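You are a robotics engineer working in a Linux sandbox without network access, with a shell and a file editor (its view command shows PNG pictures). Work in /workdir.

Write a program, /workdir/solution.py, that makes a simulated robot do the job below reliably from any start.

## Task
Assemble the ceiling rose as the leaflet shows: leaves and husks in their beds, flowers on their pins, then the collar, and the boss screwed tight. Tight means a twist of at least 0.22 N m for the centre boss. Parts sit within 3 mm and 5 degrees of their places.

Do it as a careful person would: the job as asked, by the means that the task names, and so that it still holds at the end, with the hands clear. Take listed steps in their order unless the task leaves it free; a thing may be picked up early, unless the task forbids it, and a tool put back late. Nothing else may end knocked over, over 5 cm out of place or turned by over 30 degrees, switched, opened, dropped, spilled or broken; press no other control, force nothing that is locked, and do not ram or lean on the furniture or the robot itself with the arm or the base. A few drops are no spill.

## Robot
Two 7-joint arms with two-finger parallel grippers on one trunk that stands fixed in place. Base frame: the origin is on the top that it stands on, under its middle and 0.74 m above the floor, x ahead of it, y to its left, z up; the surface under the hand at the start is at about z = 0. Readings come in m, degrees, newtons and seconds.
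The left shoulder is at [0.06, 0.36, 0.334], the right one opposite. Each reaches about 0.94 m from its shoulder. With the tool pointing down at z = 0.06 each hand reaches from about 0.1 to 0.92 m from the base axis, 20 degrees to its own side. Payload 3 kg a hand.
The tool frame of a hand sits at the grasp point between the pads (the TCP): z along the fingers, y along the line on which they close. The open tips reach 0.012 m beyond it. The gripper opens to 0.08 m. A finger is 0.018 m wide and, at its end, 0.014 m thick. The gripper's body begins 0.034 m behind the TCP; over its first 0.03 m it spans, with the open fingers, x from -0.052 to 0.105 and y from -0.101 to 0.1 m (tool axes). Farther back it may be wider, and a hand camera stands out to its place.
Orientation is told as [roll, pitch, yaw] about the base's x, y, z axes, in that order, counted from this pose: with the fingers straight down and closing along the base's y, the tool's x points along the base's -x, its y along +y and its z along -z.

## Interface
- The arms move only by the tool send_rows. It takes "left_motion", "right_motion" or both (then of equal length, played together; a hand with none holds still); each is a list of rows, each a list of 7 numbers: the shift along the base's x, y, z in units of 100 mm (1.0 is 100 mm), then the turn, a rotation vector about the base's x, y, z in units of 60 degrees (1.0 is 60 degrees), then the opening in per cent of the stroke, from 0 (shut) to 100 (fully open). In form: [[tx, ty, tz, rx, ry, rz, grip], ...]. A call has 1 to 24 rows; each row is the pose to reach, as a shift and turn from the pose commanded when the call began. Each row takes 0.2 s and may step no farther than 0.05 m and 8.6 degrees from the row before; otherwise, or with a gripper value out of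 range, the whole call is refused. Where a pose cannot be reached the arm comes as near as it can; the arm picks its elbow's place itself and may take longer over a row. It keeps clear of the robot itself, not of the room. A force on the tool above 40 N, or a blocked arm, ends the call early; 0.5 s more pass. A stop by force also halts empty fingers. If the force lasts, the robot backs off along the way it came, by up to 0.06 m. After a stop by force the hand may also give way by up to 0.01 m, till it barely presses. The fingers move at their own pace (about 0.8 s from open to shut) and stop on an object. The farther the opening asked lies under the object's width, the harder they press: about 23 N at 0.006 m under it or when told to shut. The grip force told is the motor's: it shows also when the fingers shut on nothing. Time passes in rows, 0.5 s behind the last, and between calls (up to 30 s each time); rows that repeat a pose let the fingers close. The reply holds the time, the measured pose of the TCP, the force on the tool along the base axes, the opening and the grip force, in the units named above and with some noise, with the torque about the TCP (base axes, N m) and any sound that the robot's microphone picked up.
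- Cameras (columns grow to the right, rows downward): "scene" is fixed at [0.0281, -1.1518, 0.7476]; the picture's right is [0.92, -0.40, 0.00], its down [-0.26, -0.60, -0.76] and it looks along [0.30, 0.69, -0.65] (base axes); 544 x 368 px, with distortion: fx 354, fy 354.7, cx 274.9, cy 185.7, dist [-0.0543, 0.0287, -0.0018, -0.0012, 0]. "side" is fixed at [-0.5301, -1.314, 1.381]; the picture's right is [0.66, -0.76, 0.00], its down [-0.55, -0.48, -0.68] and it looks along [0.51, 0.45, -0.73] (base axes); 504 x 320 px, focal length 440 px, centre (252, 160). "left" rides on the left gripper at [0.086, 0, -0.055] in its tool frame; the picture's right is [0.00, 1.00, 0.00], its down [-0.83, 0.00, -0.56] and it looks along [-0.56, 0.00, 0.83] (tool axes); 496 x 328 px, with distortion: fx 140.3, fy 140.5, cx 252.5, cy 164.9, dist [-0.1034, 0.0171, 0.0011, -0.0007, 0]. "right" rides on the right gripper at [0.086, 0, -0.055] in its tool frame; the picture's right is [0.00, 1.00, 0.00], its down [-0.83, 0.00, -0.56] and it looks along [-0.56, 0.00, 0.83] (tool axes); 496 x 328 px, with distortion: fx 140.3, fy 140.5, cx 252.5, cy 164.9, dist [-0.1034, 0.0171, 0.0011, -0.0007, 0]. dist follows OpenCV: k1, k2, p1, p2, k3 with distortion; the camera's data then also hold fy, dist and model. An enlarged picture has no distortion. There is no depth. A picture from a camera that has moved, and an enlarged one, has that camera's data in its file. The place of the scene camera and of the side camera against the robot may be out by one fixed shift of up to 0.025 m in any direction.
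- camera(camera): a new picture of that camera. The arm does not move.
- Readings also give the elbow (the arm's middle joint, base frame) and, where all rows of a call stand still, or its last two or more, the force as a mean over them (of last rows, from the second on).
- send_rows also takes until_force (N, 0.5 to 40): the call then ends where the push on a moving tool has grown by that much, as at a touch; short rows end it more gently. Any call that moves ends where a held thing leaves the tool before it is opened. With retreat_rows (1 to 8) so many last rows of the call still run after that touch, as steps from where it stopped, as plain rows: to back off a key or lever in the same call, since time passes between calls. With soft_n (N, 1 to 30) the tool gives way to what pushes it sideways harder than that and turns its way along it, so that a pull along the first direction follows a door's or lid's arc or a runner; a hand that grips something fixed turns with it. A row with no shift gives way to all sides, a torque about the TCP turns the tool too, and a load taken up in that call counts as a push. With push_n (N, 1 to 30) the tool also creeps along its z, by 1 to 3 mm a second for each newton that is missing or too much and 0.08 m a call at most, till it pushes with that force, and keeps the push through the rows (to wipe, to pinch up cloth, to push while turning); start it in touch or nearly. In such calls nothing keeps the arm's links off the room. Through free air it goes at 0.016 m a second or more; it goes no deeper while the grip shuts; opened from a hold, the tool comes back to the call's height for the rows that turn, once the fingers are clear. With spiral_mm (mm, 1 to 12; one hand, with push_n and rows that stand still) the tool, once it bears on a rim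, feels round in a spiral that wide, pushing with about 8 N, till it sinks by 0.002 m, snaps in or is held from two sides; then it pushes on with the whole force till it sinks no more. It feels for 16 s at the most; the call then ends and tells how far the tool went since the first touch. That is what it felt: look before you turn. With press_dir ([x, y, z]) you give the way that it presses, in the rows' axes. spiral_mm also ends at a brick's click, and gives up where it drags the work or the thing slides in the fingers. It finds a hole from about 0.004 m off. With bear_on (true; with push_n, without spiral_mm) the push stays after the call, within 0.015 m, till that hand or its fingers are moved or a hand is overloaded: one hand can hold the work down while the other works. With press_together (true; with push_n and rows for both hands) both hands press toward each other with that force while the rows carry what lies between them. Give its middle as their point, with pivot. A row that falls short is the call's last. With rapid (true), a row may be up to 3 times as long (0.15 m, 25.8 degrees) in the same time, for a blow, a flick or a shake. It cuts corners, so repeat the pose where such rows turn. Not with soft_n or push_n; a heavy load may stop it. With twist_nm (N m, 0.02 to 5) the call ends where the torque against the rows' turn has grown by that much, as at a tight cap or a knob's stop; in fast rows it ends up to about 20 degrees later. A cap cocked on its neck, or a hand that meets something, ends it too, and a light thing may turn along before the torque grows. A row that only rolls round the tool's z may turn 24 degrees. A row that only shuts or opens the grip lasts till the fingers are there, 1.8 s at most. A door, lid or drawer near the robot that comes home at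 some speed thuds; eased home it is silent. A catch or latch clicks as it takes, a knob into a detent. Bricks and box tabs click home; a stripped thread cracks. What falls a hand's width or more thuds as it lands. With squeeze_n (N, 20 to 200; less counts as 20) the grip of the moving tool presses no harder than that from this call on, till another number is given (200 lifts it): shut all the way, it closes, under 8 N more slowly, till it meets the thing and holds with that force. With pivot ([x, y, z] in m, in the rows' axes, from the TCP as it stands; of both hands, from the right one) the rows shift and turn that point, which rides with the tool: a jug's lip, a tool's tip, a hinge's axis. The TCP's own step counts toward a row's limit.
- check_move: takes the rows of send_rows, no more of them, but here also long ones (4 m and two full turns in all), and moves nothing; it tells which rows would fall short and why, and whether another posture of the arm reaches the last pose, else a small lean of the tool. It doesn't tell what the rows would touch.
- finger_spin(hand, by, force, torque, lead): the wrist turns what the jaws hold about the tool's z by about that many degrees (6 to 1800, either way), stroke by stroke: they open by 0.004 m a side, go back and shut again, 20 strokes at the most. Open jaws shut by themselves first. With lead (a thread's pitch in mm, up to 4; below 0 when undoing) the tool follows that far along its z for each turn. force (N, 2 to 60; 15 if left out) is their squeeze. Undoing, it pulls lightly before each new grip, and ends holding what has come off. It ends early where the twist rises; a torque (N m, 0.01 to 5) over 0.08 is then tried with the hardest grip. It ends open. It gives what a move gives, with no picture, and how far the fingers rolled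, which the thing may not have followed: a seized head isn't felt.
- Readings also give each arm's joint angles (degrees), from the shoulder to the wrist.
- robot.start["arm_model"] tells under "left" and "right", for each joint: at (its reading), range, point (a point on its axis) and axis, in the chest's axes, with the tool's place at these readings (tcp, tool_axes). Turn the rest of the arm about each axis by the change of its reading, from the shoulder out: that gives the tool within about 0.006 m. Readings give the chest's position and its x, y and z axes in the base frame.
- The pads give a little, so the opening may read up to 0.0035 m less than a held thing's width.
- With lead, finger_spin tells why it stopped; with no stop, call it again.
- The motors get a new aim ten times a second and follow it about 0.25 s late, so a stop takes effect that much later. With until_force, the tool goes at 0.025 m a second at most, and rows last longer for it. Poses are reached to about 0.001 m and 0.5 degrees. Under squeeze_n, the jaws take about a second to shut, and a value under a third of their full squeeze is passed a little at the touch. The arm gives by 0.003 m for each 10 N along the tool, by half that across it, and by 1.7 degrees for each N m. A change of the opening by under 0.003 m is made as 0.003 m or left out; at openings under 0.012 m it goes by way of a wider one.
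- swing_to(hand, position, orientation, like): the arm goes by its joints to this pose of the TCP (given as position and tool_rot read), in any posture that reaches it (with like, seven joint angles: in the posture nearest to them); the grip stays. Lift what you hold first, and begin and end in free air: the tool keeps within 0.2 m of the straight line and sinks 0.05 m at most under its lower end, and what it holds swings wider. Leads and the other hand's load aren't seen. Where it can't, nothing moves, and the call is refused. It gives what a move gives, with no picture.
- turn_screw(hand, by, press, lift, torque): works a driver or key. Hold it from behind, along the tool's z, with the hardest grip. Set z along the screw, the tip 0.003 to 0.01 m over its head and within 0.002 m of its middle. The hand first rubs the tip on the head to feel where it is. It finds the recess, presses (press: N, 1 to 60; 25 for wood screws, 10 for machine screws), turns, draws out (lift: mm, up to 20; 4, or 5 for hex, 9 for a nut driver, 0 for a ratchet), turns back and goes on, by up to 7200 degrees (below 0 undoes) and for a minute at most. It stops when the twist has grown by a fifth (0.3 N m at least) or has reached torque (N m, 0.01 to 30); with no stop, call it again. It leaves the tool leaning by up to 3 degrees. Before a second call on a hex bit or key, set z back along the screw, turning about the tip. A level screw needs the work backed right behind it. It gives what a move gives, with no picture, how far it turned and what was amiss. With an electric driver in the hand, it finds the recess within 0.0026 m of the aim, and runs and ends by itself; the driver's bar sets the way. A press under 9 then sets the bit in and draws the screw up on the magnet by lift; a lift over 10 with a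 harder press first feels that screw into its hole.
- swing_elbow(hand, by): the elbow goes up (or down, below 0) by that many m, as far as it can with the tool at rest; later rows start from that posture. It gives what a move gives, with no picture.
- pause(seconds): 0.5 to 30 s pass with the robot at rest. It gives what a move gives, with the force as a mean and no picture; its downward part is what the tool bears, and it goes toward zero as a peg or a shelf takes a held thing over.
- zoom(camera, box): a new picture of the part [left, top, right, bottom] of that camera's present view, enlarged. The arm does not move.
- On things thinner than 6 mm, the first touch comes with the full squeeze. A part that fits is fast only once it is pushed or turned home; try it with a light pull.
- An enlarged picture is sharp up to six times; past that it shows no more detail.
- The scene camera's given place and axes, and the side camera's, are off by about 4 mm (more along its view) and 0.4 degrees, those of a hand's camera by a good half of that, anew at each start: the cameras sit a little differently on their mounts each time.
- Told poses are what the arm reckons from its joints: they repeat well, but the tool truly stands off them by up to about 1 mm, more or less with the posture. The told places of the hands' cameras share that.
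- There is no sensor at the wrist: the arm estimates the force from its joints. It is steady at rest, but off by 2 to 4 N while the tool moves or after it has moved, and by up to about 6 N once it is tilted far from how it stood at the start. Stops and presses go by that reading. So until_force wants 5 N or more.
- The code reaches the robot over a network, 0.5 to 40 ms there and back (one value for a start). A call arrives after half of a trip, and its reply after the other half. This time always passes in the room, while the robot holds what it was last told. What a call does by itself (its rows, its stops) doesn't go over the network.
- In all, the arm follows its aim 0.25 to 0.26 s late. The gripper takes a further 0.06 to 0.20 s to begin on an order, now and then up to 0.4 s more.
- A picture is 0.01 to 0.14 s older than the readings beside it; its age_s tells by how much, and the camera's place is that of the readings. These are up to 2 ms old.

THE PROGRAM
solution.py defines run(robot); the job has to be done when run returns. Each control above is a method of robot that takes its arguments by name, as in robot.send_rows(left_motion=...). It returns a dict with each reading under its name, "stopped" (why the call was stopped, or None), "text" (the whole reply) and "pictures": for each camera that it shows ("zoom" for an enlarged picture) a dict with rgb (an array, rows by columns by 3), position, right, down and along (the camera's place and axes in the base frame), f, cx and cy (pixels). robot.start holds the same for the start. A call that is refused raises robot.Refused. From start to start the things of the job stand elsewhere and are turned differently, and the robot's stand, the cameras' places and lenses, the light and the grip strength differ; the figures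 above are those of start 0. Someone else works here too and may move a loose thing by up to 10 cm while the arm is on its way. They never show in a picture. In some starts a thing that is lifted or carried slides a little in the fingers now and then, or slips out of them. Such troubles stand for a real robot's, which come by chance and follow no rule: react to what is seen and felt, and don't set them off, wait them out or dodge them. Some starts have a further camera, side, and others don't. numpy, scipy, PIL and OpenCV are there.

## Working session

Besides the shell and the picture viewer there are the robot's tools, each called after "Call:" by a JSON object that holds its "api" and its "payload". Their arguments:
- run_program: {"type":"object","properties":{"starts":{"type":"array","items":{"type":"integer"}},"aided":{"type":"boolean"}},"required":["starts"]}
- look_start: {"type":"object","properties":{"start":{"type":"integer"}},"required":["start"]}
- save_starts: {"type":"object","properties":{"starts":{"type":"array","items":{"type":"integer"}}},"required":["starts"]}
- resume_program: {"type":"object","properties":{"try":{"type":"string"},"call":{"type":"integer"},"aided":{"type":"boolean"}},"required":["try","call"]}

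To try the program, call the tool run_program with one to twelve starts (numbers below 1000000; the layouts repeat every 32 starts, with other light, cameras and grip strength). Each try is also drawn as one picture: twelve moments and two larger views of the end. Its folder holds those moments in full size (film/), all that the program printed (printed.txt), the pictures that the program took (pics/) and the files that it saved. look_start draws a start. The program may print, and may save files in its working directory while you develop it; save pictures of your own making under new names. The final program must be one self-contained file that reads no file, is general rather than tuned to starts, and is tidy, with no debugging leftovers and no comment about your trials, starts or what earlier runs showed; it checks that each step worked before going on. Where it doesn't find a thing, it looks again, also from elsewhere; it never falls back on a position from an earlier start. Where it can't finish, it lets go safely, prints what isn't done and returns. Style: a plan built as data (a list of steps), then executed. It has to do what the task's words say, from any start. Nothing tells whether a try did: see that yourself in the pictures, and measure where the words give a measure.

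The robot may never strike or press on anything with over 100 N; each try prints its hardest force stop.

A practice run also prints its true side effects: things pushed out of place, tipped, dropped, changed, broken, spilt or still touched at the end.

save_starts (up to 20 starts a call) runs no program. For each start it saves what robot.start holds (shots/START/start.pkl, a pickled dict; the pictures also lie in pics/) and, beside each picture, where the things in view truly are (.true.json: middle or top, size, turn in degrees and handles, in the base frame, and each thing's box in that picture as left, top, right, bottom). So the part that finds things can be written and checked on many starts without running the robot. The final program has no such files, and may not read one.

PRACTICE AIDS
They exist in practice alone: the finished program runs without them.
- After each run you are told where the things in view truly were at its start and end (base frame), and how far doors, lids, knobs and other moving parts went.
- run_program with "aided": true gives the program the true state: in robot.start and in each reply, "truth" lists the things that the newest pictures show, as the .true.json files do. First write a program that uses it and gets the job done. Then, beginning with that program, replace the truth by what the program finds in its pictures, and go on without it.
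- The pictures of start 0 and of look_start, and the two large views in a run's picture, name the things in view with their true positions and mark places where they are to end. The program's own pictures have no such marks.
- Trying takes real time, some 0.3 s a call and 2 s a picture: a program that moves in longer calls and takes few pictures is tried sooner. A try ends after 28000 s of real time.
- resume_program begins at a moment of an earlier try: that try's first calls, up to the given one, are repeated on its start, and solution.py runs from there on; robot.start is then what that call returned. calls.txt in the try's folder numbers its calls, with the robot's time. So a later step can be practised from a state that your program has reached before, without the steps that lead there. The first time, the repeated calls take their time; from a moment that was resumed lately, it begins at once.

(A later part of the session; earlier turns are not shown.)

View /workdir/view/a.png

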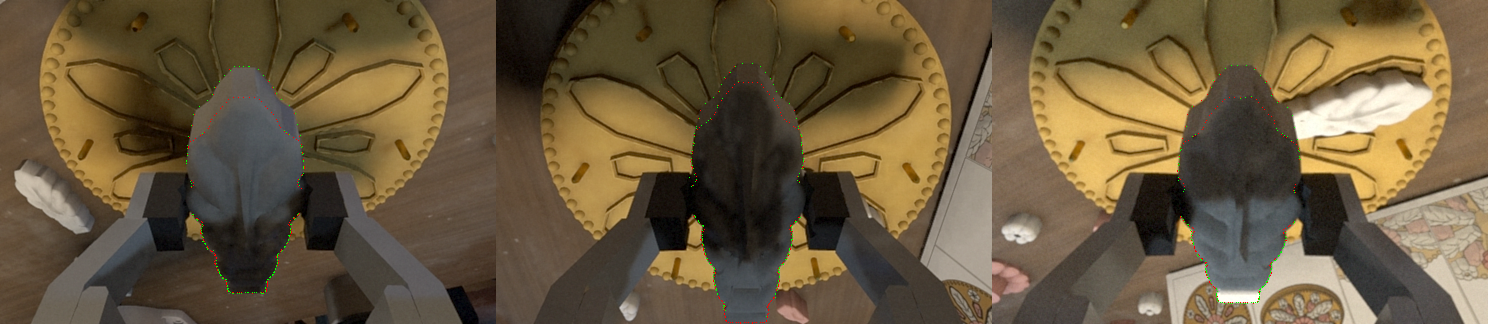

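```bash
cd /workdir/dev && ls -la . src && wc -l src/*.py && cat build.sh && cat src/10_base.py src/20_shapes.py
```

```text
.:
total 10960
drwxr-xr-x 3 agent agent     4096 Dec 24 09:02 .
drwxr-xr-x 8 agent agent     4096 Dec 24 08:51 ..
-rw-r--r-- 1 agent agent     2468 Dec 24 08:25 ba.py
-rw-r--r-- 1 agent agent     1596 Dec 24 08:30 body.py
-rwxr-xr-x 1 agent agent      198 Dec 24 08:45 build.sh
-rw-r--r-- 1 agent agent     1228 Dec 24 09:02 dv.py
-rw-r--r-- 1 agent agent     2524 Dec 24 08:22 exp1.py
-rw-r--r-- 1 agent agent     2346 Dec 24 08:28 exp2.py
-rw-r--r-- 1 agent agent     1349 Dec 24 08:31 exp3.py
-rw-r--r-- 1 agent agent     1736 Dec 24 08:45 exp4.py
-rw-r--r-- 1 agent agent      929 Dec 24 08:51 exp5.py
-rw-r--r-- 1 agent agent     4973 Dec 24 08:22 kin.py
-rw-r--r-- 1 agent agent      958 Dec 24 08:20 l2.py
-rw-r--r-- 1 agent agent     1220 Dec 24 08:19 layout.py
-rw-r--r-- 1 agent agent     1409 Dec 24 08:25 lg.py
-rw-r--r-- 1 agent agent      711 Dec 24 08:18 mont.py
-rw-r--r-- 1 agent agent      654 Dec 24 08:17 montage.py
-rw-r--r-- 1 agent agent     1238 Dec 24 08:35 orc.py
-rw-r--r-- 1 agent agent     2260 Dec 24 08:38 orc2.py
-rw-r--r-- 1 agent agent     1759 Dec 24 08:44 plantest.py
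-rw-r--r-- 1 agent agent 11097503 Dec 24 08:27 plate_cams.pkl
-rw-r--r-- 1 agent agent     4745 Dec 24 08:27 platefit.py
-rw-r--r-- 1 agent agent      172 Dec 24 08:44 prod.py
-rw-r--r-- 1 agent agent     3164 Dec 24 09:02 rec.py
-rw-r--r-- 1 agent agent     3744 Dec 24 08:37 shapefit.py
-rw-r--r-- 1 agent agent     2014 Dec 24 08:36 shp.py
drwxr-xr-x 2 agent agent     4096 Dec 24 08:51 src
-rw-r--r-- 1 agent agent     1710 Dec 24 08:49 t1.py
-rw-r--r-- 1 agent agent     1786 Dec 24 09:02 t2.py

src:
total 88
drwxr-xr-x 2 agent agent  4096 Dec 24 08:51 .
drwxr-xr-x 3 agent agent  4096 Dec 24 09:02 ..
-rw-r--r-- 1 agent agent  4333 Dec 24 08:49 10_base.py
-rw-r--r-- 1 agent agent  7152 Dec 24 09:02 20_shapes.py
-rw-r--r-- 1 agent agent 10156 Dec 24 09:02 30_view.py
-rw-r--r-- 1 agent agent  5610 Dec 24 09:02 40_find.py
-rw-r--r-- 1 agent agent  6243 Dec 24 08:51 50_kin.py
-rw-r--r-- 1 agent agent  2423 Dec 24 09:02 55_scene.py
-rw-r--r-- 1 agent agent  7116 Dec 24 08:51 60_arm.py
-rw-r--r-- 1 agent agent  7565 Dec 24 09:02 70_plan.py
-rw-r--r-- 1 agent agent 11880 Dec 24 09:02 80_job.py
-rw-r--r-- 1 agent agent  1707 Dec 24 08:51 90_run.py
  130 src/10_base.py
  138 src/20_shapes.py
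  209 src/30_view.py
  118 src/40_find.py
  126 src/50_kin.py
   58 src/55_scene.py
  142 src/60_arm.py
  170 src/70_plan.py
  257 src/80_job.py
   45 src/90_run.py
 1393 total
#!/bin/bash
# build.sh [extra files appended for development]
cd /workdir/dev; cat src/*.py "$@" > ../solution.py; python -m py_compile ../solution.py && rm -rf ../__pycache__; wc -l ../solution.py
"""Assemble the ceiling rose: leaves, husks, flowers, collar and boss.

The job is a list of steps (make_plan) that run() carries out in order. Things
are found with the hand cameras by fitting their outlines to the pictures, and
the arms move along paths that are checked against all that has been seen.
Lengths are in metres and angles in degrees, unless a table says millimetres.
A pose is a 4 x 4 matrix in the base frame.
"""
from dataclasses import dataclass, field
from functools import partial
from itertools import product

import cv2
import numpy as np
from scipy.spatial import ConvexHull
from scipy.spatial.transform import Rotation

MM = 0.001
AMPLE = 0.025


class Setback(Exception):
    """An attempt has failed in a way that another attempt may make good."""


# ------------------------------------------------------------------ geometry

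def rot(axis, degrees):
    """Rotation matrices about axis 0, 1 or 2, for one angle or an array."""
    angle = np.radians(np.asarray(degrees, float))
    i, j = (axis + 1) % 3, (axis + 2) % 3
    matrix = np.zeros(angle.shape + (3, 3))
    matrix[..., axis, axis] = 1
    matrix[..., i, i] = matrix[..., j, j] = np.cos(angle)
    matrix[..., j, i] = np.sin(angle)
    matrix[..., i, j] = -np.sin(angle)
    return matrix


def frame(position=(0, 0, 0), axes=np.eye(3)):
    pose = np.eye(4)
    pose[:3, :3], pose[:3, 3] = axes, position
    return pose


def inverse(pose):
    return frame(-pose[:3, :3].T @ pose[:3, 3], pose[:3, :3].T)


def carry(pose, points):
    """Points given in a pose's own frame, in the frame that the pose is in."""
    return np.asarray(points, float) @ pose[:3, :3].T + pose[:3, 3]


def raised(pose, height):
    return frame((0, 0, height)) @ pose


def spun(pose, degrees):
    return pose @ frame(axes=rot(2, degrees))


def nudged(pose, step):
    """A pose after a step in its own axes: a shift (mm) and a turn (degrees)."""
    return pose @ frame(step[:3] * MM, cv2.Rodrigues(np.radians(step[3:]))[0])


def step_between(pose, other):
    """The step that nudges one pose to the other."""
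    change = inverse(pose) @ other
    turn = Rotation.from_matrix(change[:3, :3]).as_rotvec(degrees=True)
    return np.r_[change[:3, 3] / MM, turn]


def heading(vector):
    return np.degrees(np.arctan2(vector[1], vector[0]))


def length(vectors):
    return np.linalg.norm(vectors, axis=-1)


def unit(vectors):
    return vectors / np.maximum(length(vectors), 1e-12)[..., None]


def apart(pose, other):
    """How far two poses are from each other, seen from above."""
    return length(pose[:2, 3] - other[:2, 3])


def tilt(pose):
    return np.degrees(np.arccos(np.clip(pose[2, 2], -1, 1)))


def between(pose, other, shares):
    """Poses on the straight way from one pose to another."""
    return [nudged(pose, step_between(pose, other) * share) for share in shares]


class Solid:
    """The convex hull of some points, as a thing to keep clear of."""

    def __init__(self, points):
        self.points = np.asarray(points, float)
        faces = np.unique(ConvexHull(self.points).equations[:, :3].round(3), axis=0)
        self.normals = unit(np.concatenate([faces, faces[abs(faces[:, 2]) < 0.5] + (0, 0, 1)]))
        self.offsets = (self.points @ self.normals.T).max(axis=0)
        self.low, self.high = self.points.min(axis=0), self.points.max(axis=0)


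def clearance(balls, solids):
    """The gap, up to AMPLE, between some solids and each set of balls (x, y, z, radius)."""
    middles, radii = balls[..., :3].reshape(-1, 3), balls[..., 3].ravel()
    low, high = middles.T - radii - AMPLE, middles.T + radii + AMPLE
    gaps = np.full(len(radii), AMPLE)
    for solid in solids:
        near = np.flatnonzero(((high > solid.low[:, None]) & (low < solid.high[:, None])).all(axis=0))
        beyond = (middles[near] @ solid.normals.T - solid.offsets).max(axis=1)
        gaps[near] = np.minimum(gaps[near], beyond - radii[near])
    return gaps.reshape(balls.shape[:-1]).min(axis=-1, initial=AMPLE)


def carry_balls(poses, balls):
    """Balls given in a pose's own frame, for one pose or an array of poses."""
    poses = np.asarray(poses)
    middles = balls[:, :3] @ np.swapaxes(poses[..., :3, :3], -1, -2) + poses[..., None, :3, 3]
    return np.concatenate([middles, 0 * middles[..., :1] + balls[:, 3:]], axis=-1)


# ------------------------------------------------------------------- the kit
# A part's frame is in the middle of its underside. Its surface is a stack of
# rings with equally many points. The tables of this section are in mm.

def blade(edge):
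    """A leaf-like part from rows of x, half width, edge height, rib height."""
    edge = np.array(edge, float)
    half = np.concatenate([np.linspace(a, b, int((b[0] - a[0]) / 3) + 1, endpoint=False)
                           for a, b in zip(edge, edge[1:])] + [edge[-1:]])
    across = np.array([[1, share, 1, 1] for share in (-0.6, -0.2, 0.2, 0.6)])
    x, y, side, rib = np.concatenate([half * [1, -1, 1, 1], edge[-1] * across,
                                      half[::-1], edge[0] * across[::-1]]).T
    rings = [(0, 0 * side), (1, 0 * side), (1, side / 3), (1, side * 2 / 3), (1, side),
             (0.6, 0.3 * side + 0.7 * rib), (0, rib)]
    return np.array([np.c_[x, y * share, z] for share, z in rings]) * MM


def rosette(petals, rings):
    """A round part from rows of radius, height, and what both lose between petals."""
    angle = np.radians(np.arange(0, 360, 5.0))
    swell = np.abs(np.cos(petals * angle / 2))
    notch = 1 - swell ** 0.7
    return np.array([np.c_[(r - dr * notch) * np.cos(angle), (r - dr * notch) * np.sin(angle),
                           z - dz * notch] for r, z, dr, dz in rings]) * MM


def turned(profile, count=72):
    """A round surface from rows of radius and height."""
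    return np.array([ring(radius, height, count) for radius, height in profile])


def ring(radius, height, count=16):
    return rot(2, np.arange(count) * 360 / count) @ (radius, 0, height) * MM


def drum(radius, top):
    return np.concatenate([ring(radius, 0), ring(radius, top)])


def mirrored(half):
    """The corners of a shape, from those on one side of its x axis."""
    half = np.array(half, float)
    return np.concatenate([half * (1, -1, 1), half[::-1]]) * MM


def prism(half, top):
    return np.concatenate([mirrored([(x, y, z) for x, y in half]) for z in (0, top)])


def block(xs, ys, zs):
    return np.array(list(product(xs, ys, zs))) * MM


def crease(corners, spacing=1.5):
    """Points and directions along a closed line that is bright on its left and dark on its right."""
    return np.array([(point, unit(end - start)) for start, end in zip(corners, np.roll(corners, -1, axis=0))
                     for point in np.linspace(start, end, int(length(end - start) / MM / spacing) + 3)[1:-1]])


@dataclass(eq=False)
class Kind:
    name: str
    pink: bool
    repeats: int         # how often it looks the same in one turn
    entry: float         # from how far over its place it has to go straight down
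    grips: list          # x, turn, width, height of the fingertips, and a cost
    bulk: list           # clouds of points whose hulls hold it
    surface: np.ndarray
    creases: list        # lines where its top meets a side
    holes: list


LEAF_SURFACE = blade([
    (-53, 8, 13.7, 14), (-46, 8.6, 13.7, 15), (-42, 8.2, 13.7, 17), (-36, 10.8, 13.7, 18.5),
    (-26, 12.2, 13.7, 18), (-21.5, 10.9, 13.7, 18.3), (-14, 14.4, 13.7, 19.8), (-4.5, 15.6, 13.7, 19),
    (0, 13.8, 13.7, 19.6), (6, 17.6, 13.7, 20.4), (15, 18.9, 13.7, 19.4), (21, 14.9, 13.7, 19.7),
    (26.5, 16.8, 13.7, 20), (38, 14.7, 13.7, 17), (42.5, 9.4, 13.7, 17), (47, 7.7, 13.7, 16),
    (53, 3.1, 13.5, 13.5)])
HUSK_SURFACE = blade([
    (-19, 4, 18.5, 18.5), (-13, 5, 18.7, 20.3), (-9.5, 4.9, 18.7, 21.3), (-3, 7.3, 18.7, 22.3),
    (6, 8.8, 18.7, 21.8), (9.5, 7.5, 18.7, 21.7), (13, 7.6, 18.7, 21.6), (19, 5.9, 18.5, 18.5)])
FLOWER_SURFACE = rosette(6, [
    (0, 0, 0, 0), (17, 0, 2.2, 0), (17, 4, 2.2, 0), (17, 9, 2.2, 0), (16.9, 12.5, 2.2, 0.6),
    (15.6, 15.2, 1.4, 2.6), (13.9, 16.6, 1.5, 2.9), (8, 17.3, 1, 2), (0, 15.6, 0, 0)])
COLLAR_SURFACE = rosette(12, [
    (0, 0, 0, 0), (43.8, 0, 5.4, 0), (43.8, 5.7, 5.4, 0), (40, 7, 6, 2), (20, 7, 0, 2),
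    (20, 13, 0, 0), (20, 19, 0, 0), (20, 26, 0, 0), (0, 26, 0, 0)])
BOSS_SURFACE = turned([
    (0, 0), (17, 0), (17, 6), (17, 12), (17, 18.5), (19, 18.5), (19, 23), (15, 23), (15, 27),
    (14.5, 31.5), (10.9, 39.2), (4, 45), (2.2, 48.8), (0, 48.8)])

LEAF = Kind("leaf", pink=False, repeats=1, entry=25,
            grips=[(x, turn, width, 7, cost) for x, width, cost in ((12, 38, 0), (30, 36, 5), (-15, 32, 5))
                   for turn in (0, 180)],
            bulk=[prism([(-53, 8), (14.4, 19), (38, 15), (53, 3)], 19)],
            surface=LEAF_SURFACE, creases=[crease(LEAF_SURFACE[4])], holes=[])
HUSK = Kind("husk", pink=True, repeats=1, entry=25,
            grips=[(13, turn, 19, 7, 0) for turn in (0, 180)] + [(0, turn, 38, 7, 5) for turn in (90, 270)],
            bulk=[prism([(-19, 4), (8, 9.5), (19, 6)], 22)],
            surface=HUSK_SURFACE, creases=[], holes=[])
FLOWER = Kind("flower", pink=False, repeats=6, entry=27,
              grips=[(0, turn, 33, tips, cost) for tips, cost in ((3.5, 0), (7, 1)) for turn in range(0, 360, 60)],
              bulk=[drum(17, 17)],
              surface=FLOWER_SURFACE, creases=[], holes=[crease(ring(3.65, 15.5, 48)[::-1])])
COLLAR = Kind("collar", pink=True, repeats=12, entry=50,
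              grips=[(0, turn, 40, 10, 0) for turn in range(0, 360, 30)],
              bulk=[drum(44, 7), drum(20, 26)],
              surface=COLLAR_SURFACE, creases=[], holes=[crease(ring(5.75, 26, 48)[::-1])])
BOSS = Kind("boss", pink=False, repeats=12, entry=25,
            grips=[(0, turn, 36, 8, 0) for turn in range(0, 360, 30)],
            bulk=[drum(19, 23), drum(15, 49)],
            surface=BOSS_SURFACE, creases=[], holes=[])
KINDS = (LEAF, HUSK, FLOWER, COLLAR, BOSS)

# The backplate's frame lies on the table, with x along a leaf's bed.
PLATE_RADIUS, FLOOR, RIM_TOP, HUB_TOP, STUD_TOP, PIN_RADIUS = 156, 21, 26.3, 41, 82.5, 123.8
BED_WALLS = {0: [(24.97, 11.15), (96.41, 22.97), (121.23, 18.85), (139.17, 4.6)],
             30: [(56.03, 7.25), (87.3, 13.62), (102.04, 8.96)]}
SECTORS = range(0, 360, 60)
PINS = ring(PIN_RADIUS, 0, 12)[1::2]
PLATE_DISC = drum(PLATE_RADIUS + 2, FLOOR)
PLATE_HUB = [drum(22, HUB_TOP), drum(5, STUD_TOP)]
PLATE_TRIM = [drum(3, 39) + pin for pin in PINS] + [
    prism(wall, RIM_TOP) @ rot(2, turn + sector).T for turn, wall in BED_WALLS.items() for sector in SECTORS]
OUTER_FEET = np.concatenate([crease(mirrored([(x, y, FLOOR) for x, y in wall]) @ rot(2, turn + sector).T, 4)
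                             for turn, wall in BED_WALLS.items() for sector in SECTORS])
INNER_FEET = np.stack([OUTER_FEET[:, 0] + OUTER_FEET[:, 1] @ rot(2, -90) * 2.9 * MM, -OUTER_FEET[:, 1]], axis=1)
PLATE_SURFACE = turned([(0, 0), (PLATE_RADIUS, 0), (PLATE_RADIUS, 15), (153, FLOOR), (0, FLOOR)], 180)
PIN_SURFACE = turned([(0, FLOOR), (2.8, FLOOR), (2.8, 26), (2.8, 31), (2.8, 36), (1.5, 39), (0, 39)], 8)
THREAD_PITCH = 1.5

# The leaflet's frame is in the middle of its foot. It leans on a stand in front of the wall.
LEAFLET = mirrored([(0, 210, 2), (148, 210, 259)])
LEAFLET_RIM = crease(LEAFLET, 5)
BACKDROP = [np.concatenate([LEAFLET, block((0, 200), (-210, 210), (0,))]),
            block((205, 900), (-2000, 2000), (0, 1500))]
```

```bash
cd /workdir/dev && cat src/30_view.py src/40_find.py
```

```text
# ------------------------------------------------------------------ pictures

class View:
    """An enlarged picture of a hand camera, with the camera's pose.

    Its tint is a mix of colours that light and shadow hardly change. It is high
    on pink plaster and low on gold, with wood and white plaster between them.
    """

    def __init__(self, picture, mount):
        self.told = frame(picture["position"], np.c_[picture["right"], picture["down"], picture["along"]])
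        self.pose = nudged(self.told, mount)
        self.focal, self.centre = picture["f"], np.array([picture["cx"], picture["cy"]])
        rgb = cv2.GaussianBlur(picture["rgb"].astype(np.float32), (0, 0), 0.7) + 3
        self.shape = rgb.shape[:2]
        self.light, self.blue = np.log(rgb.sum(axis=2)), np.log(rgb[..., 2])
        self.tint = np.log(rgb) @ np.float32([1, -1.67, 0.67])
        self.hidden = np.zeros(self.shape, np.uint8)    # where other things are in the way
        self.gold = np.zeros(self.shape, np.uint8)      # where the bare plate should show

    def project(self, points):
        seen = carry(inverse(self.pose), points)
        return self.centre + self.focal * seen[..., :2] / np.maximum(seen[..., 2:], 0.01)

    def ground(self, pixels, height=0.0):
        """The points at some height that pixels show."""
        rays = ((pixels - self.centre) / self.focal) @ self.pose[:3, :2].T + self.pose[:3, 2]
        return self.pose[:3, 3] + rays * (height - self.pose[2, 3]) / np.minimum(rays[..., 2:], -0.01)

    def pixel_size(self, point):
        """How many mm a pixel spans at a point."""
        return max(carry(inverse(self.pose), point)[2], 0.05) / self.focal / MM

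    def fill(self, polygons):
        mask = np.zeros(self.shape, np.uint8)
        for polygon in polygons:
            cv2.fillConvexPoly(mask, np.round(polygon * 16).astype(np.int32), 1, cv2.LINE_8, 4)
        return mask

    def cover(self, clouds):
        """The mask of the hulls of some clouds of points."""
        return self.fill(cv2.convexHull(np.float32(self.project(points))) for points in clouds)

    def drops(self, blur):
        """How steeply light and tint fall along u and v, such that a plain edge gives about 1."""
        layers = cv2.GaussianBlur(np.dstack([self.light / 0.3, self.tint / 0.15]), (0, 0), blur)
        return -2.5 * np.hypot(blur, 1) * np.dstack(np.gradient(layers, axis=(1, 0)))


def sample(image, pixels, outside=0):
    """An image's values at pixel places of any array shape."""
    places = np.asarray(pixels, np.float32)
    flat = places.reshape(-1, 2)
    padded = np.resize(flat, (len(flat) // 1024 + 1, 1024, 2))
    values = cv2.remap(image.astype(np.float32, copy=False), padded, None, cv2.INTER_LINEAR,
                       borderValue=(outside,) * 4)
    return values.reshape((-1,) + image.shape[2:])[:len(flat)].reshape(places.shape[:-1] + image.shape[2:])


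def morph(image, operation, pixels):
    side = int(pixels / 2) * 2 + 1
    return cv2.morphologyEx(image, operation, cv2.getStructuringElement(cv2.MORPH_ELLIPSE, (side, side)))


# ------------------------------------------------ fitting shapes to pictures
# The edges that a thing should show are rows of x, y, z in its own frame, the
# edge's normal in the picture, and what falls along that normal.

LIGHT_FALLS, TINT_FALLS, ANY_CHANGE = range(3)
OTHER_WAY = (1, 1, 1, -1, -1, 1)


def edge_rows(points, runs, change):
    return np.c_[points, unit(runs[:, ::-1] * (-1, 1)), np.full(len(points), change)]


def crease_edges(view, pose, line, change=LIGHT_FALLS):
    ends = view.project(carry(pose, [line[:, 0], line[:, 0] + line[:, 1] * MM]))
    return edge_rows(line[:, 0], ends[1] - ends[0], change)


def outline_edges(view, pose, surface, change):
    """The edges where a surface turns away from the camera, with nothing of it behind them."""
    grid = view.project(carry(pose, surface))
    ahead = np.roll(grid, -1, axis=1)
    quads = np.stack([grid[:-1], ahead[:-1], ahead[1:], grid[1:]], axis=2)
    a, b = quads[:, :, 2] - quads[:, :, 0], quads[:, :, 3] - quads[:, :, 1]
    facing = (a[..., 0] * b[..., 1] < a[..., 1] * b[..., 0]).astype(int)
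    around, upward = facing[1:] - facing[:-1], np.roll(facing, 1, axis=1) - facing
    points = np.concatenate([(surface + np.roll(surface, -1, axis=1))[1:-1][around != 0],
                             (surface[1:] + surface[:-1])[upward != 0]]) / 2
    runs = np.concatenate([((ahead - grid)[1:-1] * around[..., None])[around != 0],
                           ((grid[1:] - grid[:-1]) * upward[..., None])[upward != 0]])
    edges = edge_rows(points, runs, change)
    beyond = view.project(carry(pose, points)) + 2 * edges[:, 3:5]
    return edges[sample(view.fill(quads[facing > 0]), beyond) < 0.5]


def part_edges(kind, view, pose):
    outline = outline_edges(view, pose, kind.surface, TINT_FALLS if kind.pink else ANY_CHANGE)
    outline[sample(view.gold, view.project(carry(pose, outline[:, :3]))) > 0.5, 5] = TINT_FALLS
    return np.concatenate([outline, *[crease_edges(view, pose, line, ANY_CHANGE) for line in kind.creases],
                           *[crease_edges(view, pose, line) for line in kind.holes]])


def held_edges(kind, offset, gap, view, pose):
    """A part's edges in a frame between the fingers, in which the part has the pose offset."""
    edges = part_edges(kind, view, pose @ offset)
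    edges[:, :3] = carry(offset, edges[:, :3])
    return edges[(abs(edges[:, 1]) < gap / 2 + 2 * MM) | (edges[:, 0] > 12 * MM)]


def wall_edges(view, pose, feet, height):
    """The tops and feet of those walls that face the camera: they look dark."""
    sight = unit(carry(inverse(pose), view.pose[:3, 3]) - feet[:, 0])
    feet = feet[np.cross(sight, feet[:, 1])[:, 2] > 0.2]
    rise = np.array([0, 0, height / 2 * MM, 0, 0, 0])
    middles = crease_edges(view, pose, feet) + rise
    halves = view.project(carry(pose, feet[:, 0])) - view.project(carry(pose, middles[:, :3]))
    blurred = rise * np.maximum(1.4 / abs((halves * middles[:, 3:5]).sum(axis=1, keepdims=True)), 1)
    return np.concatenate([middles + blurred, (middles - blurred) * OTHER_WAY])


def plate_edges(view, pose):
    return np.concatenate([
        wall_edges(view, pose, OUTER_FEET, RIM_TOP - FLOOR), wall_edges(view, pose, INNER_FEET, 2.8),
        outline_edges(view, pose, PLATE_SURFACE, TINT_FALLS) * OTHER_WAY,
        *[outline_edges(view, pose, PIN_SURFACE + pin, ANY_CHANGE) for pin in PINS]])


def leaflet_edges(view, pose):
    return crease_edges(view, pose, LEAFLET_RIM)


def in_sight(view, model, pose):
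    """The edges of a model that nothing hides, and their pixels."""
    edges = model(view, pose)
    pixels = view.project(carry(pose, edges[:, :3]))
    shown = sample(view.hidden, pixels, outside=1) < 0.5
    return edges[shown], pixels[shown]


def contrast(drops, edges, pixels):
    """How plainly the picture shows each edge at some pixels."""
    slopes = sample(drops, pixels)
    light, tint = np.moveaxis(slopes[..., :2] * edges[:, 3:4] + slopes[..., 2:] * edges[:, 4:5], -1, 0)
    return np.choose(edges[:, 5].astype(int), [light, tint, np.hypot(light, 0.6 * tint) - 0.2])


def trace(view, model, pose, reach):
    """Find a model's edges within reach (mm) of where they should be.

    Gives the edges found, their pixels, and their share of those in sight.
    """
    edges, pixels = in_sight(view, model, pose)
    offsets = np.linspace(-1, 1, 41) * max(reach / view.pixel_size(pose[:3, 3]), 1.5)
    profiles = contrast(view.drops(0.7), edges, pixels + offsets[:, None, None] * edges[:, 3:5])
    peaks = profiles.argmax(axis=0)
    found = (peaks > 0) & (peaks < len(offsets) - 1) & (profiles.max(axis=0) > 0.35)
    pixels += offsets[peaks, None] * edges[:, 3:5]
    return edges[found], pixels[found], found.sum() / max(len(found), 30)


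def misses(view, pose, edges, pixels):
    """How far (mm) the edges of a thing in some pose lie from their pixels."""
    offsets = view.project(carry(pose, edges[:, :3])) - pixels
    return (offsets * edges[:, 3:5]).sum(axis=1) * view.pixel_size(pose[:3, 3])


def least_misses(misses_after, step, slack, tolerance):
    """The step that leaves the least misses, with little heed to those beyond the tolerance.

    The slack tells how large each number of the step is expected to be.
    """
    stiffness = np.maximum(slack, 1e-3) ** -2.0
    for _ in range(4):
        miss = misses_after(step)
        rates = np.array([misses_after(step + probe) - miss for probe in 0.01 * np.eye(len(step))]) / 0.01
        weights = 400 / (len(miss) + 20) / (1 + (miss / tolerance) ** 2)
        step = step - np.linalg.solve(rates * weights @ rates.T + np.diag(stiffness),
                                      rates @ (weights * miss) + stiffness * step)
    return step


def search(view, model, guesses, spread, grain):
    """The best of some poses, each shifted by up to spread along its own axes (mm)."""
    shifts = np.array(list(product(*[np.arange(-(span // grain), span // grain + 1) * grain for span in spread])))
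    drops = view.drops(max(0.5 * grain / view.pixel_size(guesses[0][:3, 3]), 0.7))
    found = []
    for guess in guesses:
        edges = in_sight(view, model, guess)[0]
        plain = contrast(drops, edges, view.project(carry(guess, edges[:, :3] + shifts[:, None] * MM)))
        scores = (plain / (1 + abs(plain))).sum(axis=1) / max(len(edges), 30)
        found.append((scores.max(), guess @ frame(shifts[scores.argmax()] * MM)))
    return max(found, key=lambda entry: entry[0])[1]


def fit(view, model, pose, slack, expected=None, reaches=(2.5, 1.5, 0.8)):
    """Refine a pose. Also gives the share of the model's edges that the picture bears out."""
    expected = pose if expected is None else expected
    step = step_between(expected, pose)
    for reach in reaches:
        edges, pixels, _ = trace(view, model, pose, reach)
        step = least_misses(lambda trial: misses(view, nudged(expected, trial), edges, pixels),
                            step, slack, reach / 3)
        pose = nudged(expected, step)
    return pose, trace(view, model, pose, reaches[-1])[2]


# ------------------------------------------------------------ finding things

LYING_FLAT = (20, 20, 0, 0, 0, 20)    # the slack of a thing on the table


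def patches(view, mask, height):
    """The borders of a mask's patches: in pixels, and seen from above at some height."""
    for border in cv2.findContours(mask, cv2.RETR_EXTERNAL, cv2.CHAIN_APPROX_NONE)[0]:
        yield border[:, 0], np.float32(view.ground(border[:, 0], height)[:, :2])


def spot_plate(view):
    """Roughly where the middle of the gold disc is, or None."""
    gold = (view.tint < np.percentile(view.tint, 65) - 0.2) & (view.light > np.percentile(view.light, 20))
    best, votes = None, 60
    for _, border in patches(view, morph(np.uint8(gold), cv2.MORPH_OPEN, 5), FLOOR * MM):
        inward = unit(np.roll(border, 8, axis=0) - np.roll(border, -8, axis=0))[:, ::-1] * (1, -1)
        for middle in (border + inward * PLATE_RADIUS * MM)[::2]:
            on_rim = abs(length(border - middle) / MM - PLATE_RADIUS) < 7
            if on_rim.sum() > votes:
                rim = np.float64(border[on_rim])
                circle = np.linalg.lstsq(np.c_[2 * rim, np.ones(len(rim))], length(rim) ** 2, rcond=None)[0]
                best, votes = np.r_[circle[:2], 0], on_rim.sum()
    return best


def find_plate(view, guess, spread, turn):
    """The plate's pose within spread (mm) and turn of a guess, or None."""
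    guesses = [spun(guess, angle) for angle in np.arange(-turn, turn + 0.5)]
    pose = search(view, plate_edges, guesses, (spread, spread, 0), 1.5)
    pose, share = fit(view, plate_edges, pose, (spread, spread, 0, 0, 0, turn), guess, reaches=(1.5, 1, 0.8))
    return pose if share > 0.55 else None


def find_leaflet(view, plate):
    """The pose of the leaflet, which stands behind the plate, or None."""
    guess = frame(plate[:3, 3] * (1, 1, 0) + (0.23, 0, 0))
    pose = search(view, leaflet_edges, [guess], (72, 72, 0), 8)
    pose, share = fit(view, leaflet_edges, pose, LYING_FLAT, reaches=(12, 8, 4))
    return pose if share > 0.55 else None


def true_mount(views, plate):
    """The step from a camera's told pose to its true one, from its views of the plate.

    Gives that step and the plate's pose.
    """
    sightings = []
    for view in views:
        pose = find_plate(view, plate, 9, 2)
        if pose is not None:
            pose = fit(view, plate_edges, pose, (9, 9, 4, 0.5, 0.5, 9), reaches=(1.5, 1, 0.8))[0]
            sightings.append((view, trace(view, plate_edges, pose, 0.8)[:2]))
    if len(sightings) < 3:
        raise Setback("too few views of the plate to check a camera's mount")

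    def misses_after(step):
        pose = nudged(plate, step[6:])
        return np.concatenate([misses(view, view.pose @ inverse(nudged(view.told, step[:6])) @ pose, *seen)
                               for view, seen in sightings])

    step = np.zeros(12)
    for tolerance in (9, 1, 0.3):
        step = least_misses(misses_after, step, (5, 5, 5, 0.5, 0.5, 0.5) + LYING_FLAT, tolerance)
    return step[:6], nudged(plate, step[6:])


def identify(view, border, pink):
    """The part that a patch on the table is, or None."""
    middle, size, angle = cv2.minAreaRect(border / MM)
    angle += 90 * (size[1] > size[0])
    best, best_share = None, 0.55
    for kind in KINDS:
        extent = np.ptp(kind.surface, axis=(0, 1)) / MM
        excess = np.sort(size)[::-1] - extent[:2]
        if kind.pink != pink or excess.min() < -9 or excess.max() > 0.7 * extent[2] + 5:
            continue
        turns = (-8, 0, 8, 172, 180, 188) if kind.repeats == 1 else np.arange(6) * 60 / kind.repeats
        guesses = [frame(np.r_[middle, 0] * MM, rot(2, angle + turn)) for turn in turns]
        model = partial(part_edges, kind)
        pose, share = fit(view, model, search(view, model, guesses, (9, 9, 0), 1.5), LYING_FLAT)
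        if share > best_share:
            best, best_share = Part(kind, pose), share
    return best


def find_parts(view):
    """The parts that lie on the table in full view."""
    size = view.pixel_size(view.ground(np.array(view.shape[::-1]) / 2))
    free = view.hidden == 0
    if not free.any():
        return []
    wood = cv2.morphologyEx(cv2.GaussianBlur(view.blue, (0, 0), 2 / size), cv2.MORPH_OPEN,
                            np.ones((int(55 / size),) * 2))
    pink = cv2.GaussianBlur(view.tint, (0, 0), 0.7 / size) > np.median(view.tint[free]) + 0.14
    white = (view.blue > wood + 0.7) & ~pink
    inside = np.pad(np.ones(np.subtract(view.shape, 4), bool), 2)
    parts = []
    for mask, is_pink in ((pink, True), (white, False)):
        for pixels, border in patches(view, morph(np.uint8(mask & free), cv2.MORPH_OPEN, 6 / size), 0.012):
            enclosed = cv2.fillPoly(np.zeros(view.shape, np.uint8), [pixels], 1) > 0
            if inside[enclosed].all() and mask[enclosed].mean() > 0.83:
                parts.append(identify(view, border, is_pink))
    return [part for part in parts if part]


def find_in_hand(view, tool, load, gap):
    """The pose of a held part in the tool's frame, or None."""
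    held = tool @ load.pose
    ahead = unit(np.cross(held[:3, 2], tool[:3, 1]))
    hinge = frame(carry(tool, (0, 0, 6 * MM)), np.c_[ahead, -tool[:3, 1], np.cross(tool[:3, 1], ahead)])
    offset = inverse(hinge) @ held
    model = partial(held_edges, load.kind, offset, gap)
    pose = search(view, model, [spun(hinge, turn) for turn in range(-15, 16, 3)], (3, 1, 0), 1)
    pose, share = fit(view, model, pose, (3, 1, 1, 0.5, 2, 8), hinge, reaches=(2, 1.2, 0.6))
    return inverse(tool) @ pose @ offset if share > 0.3 else None
```

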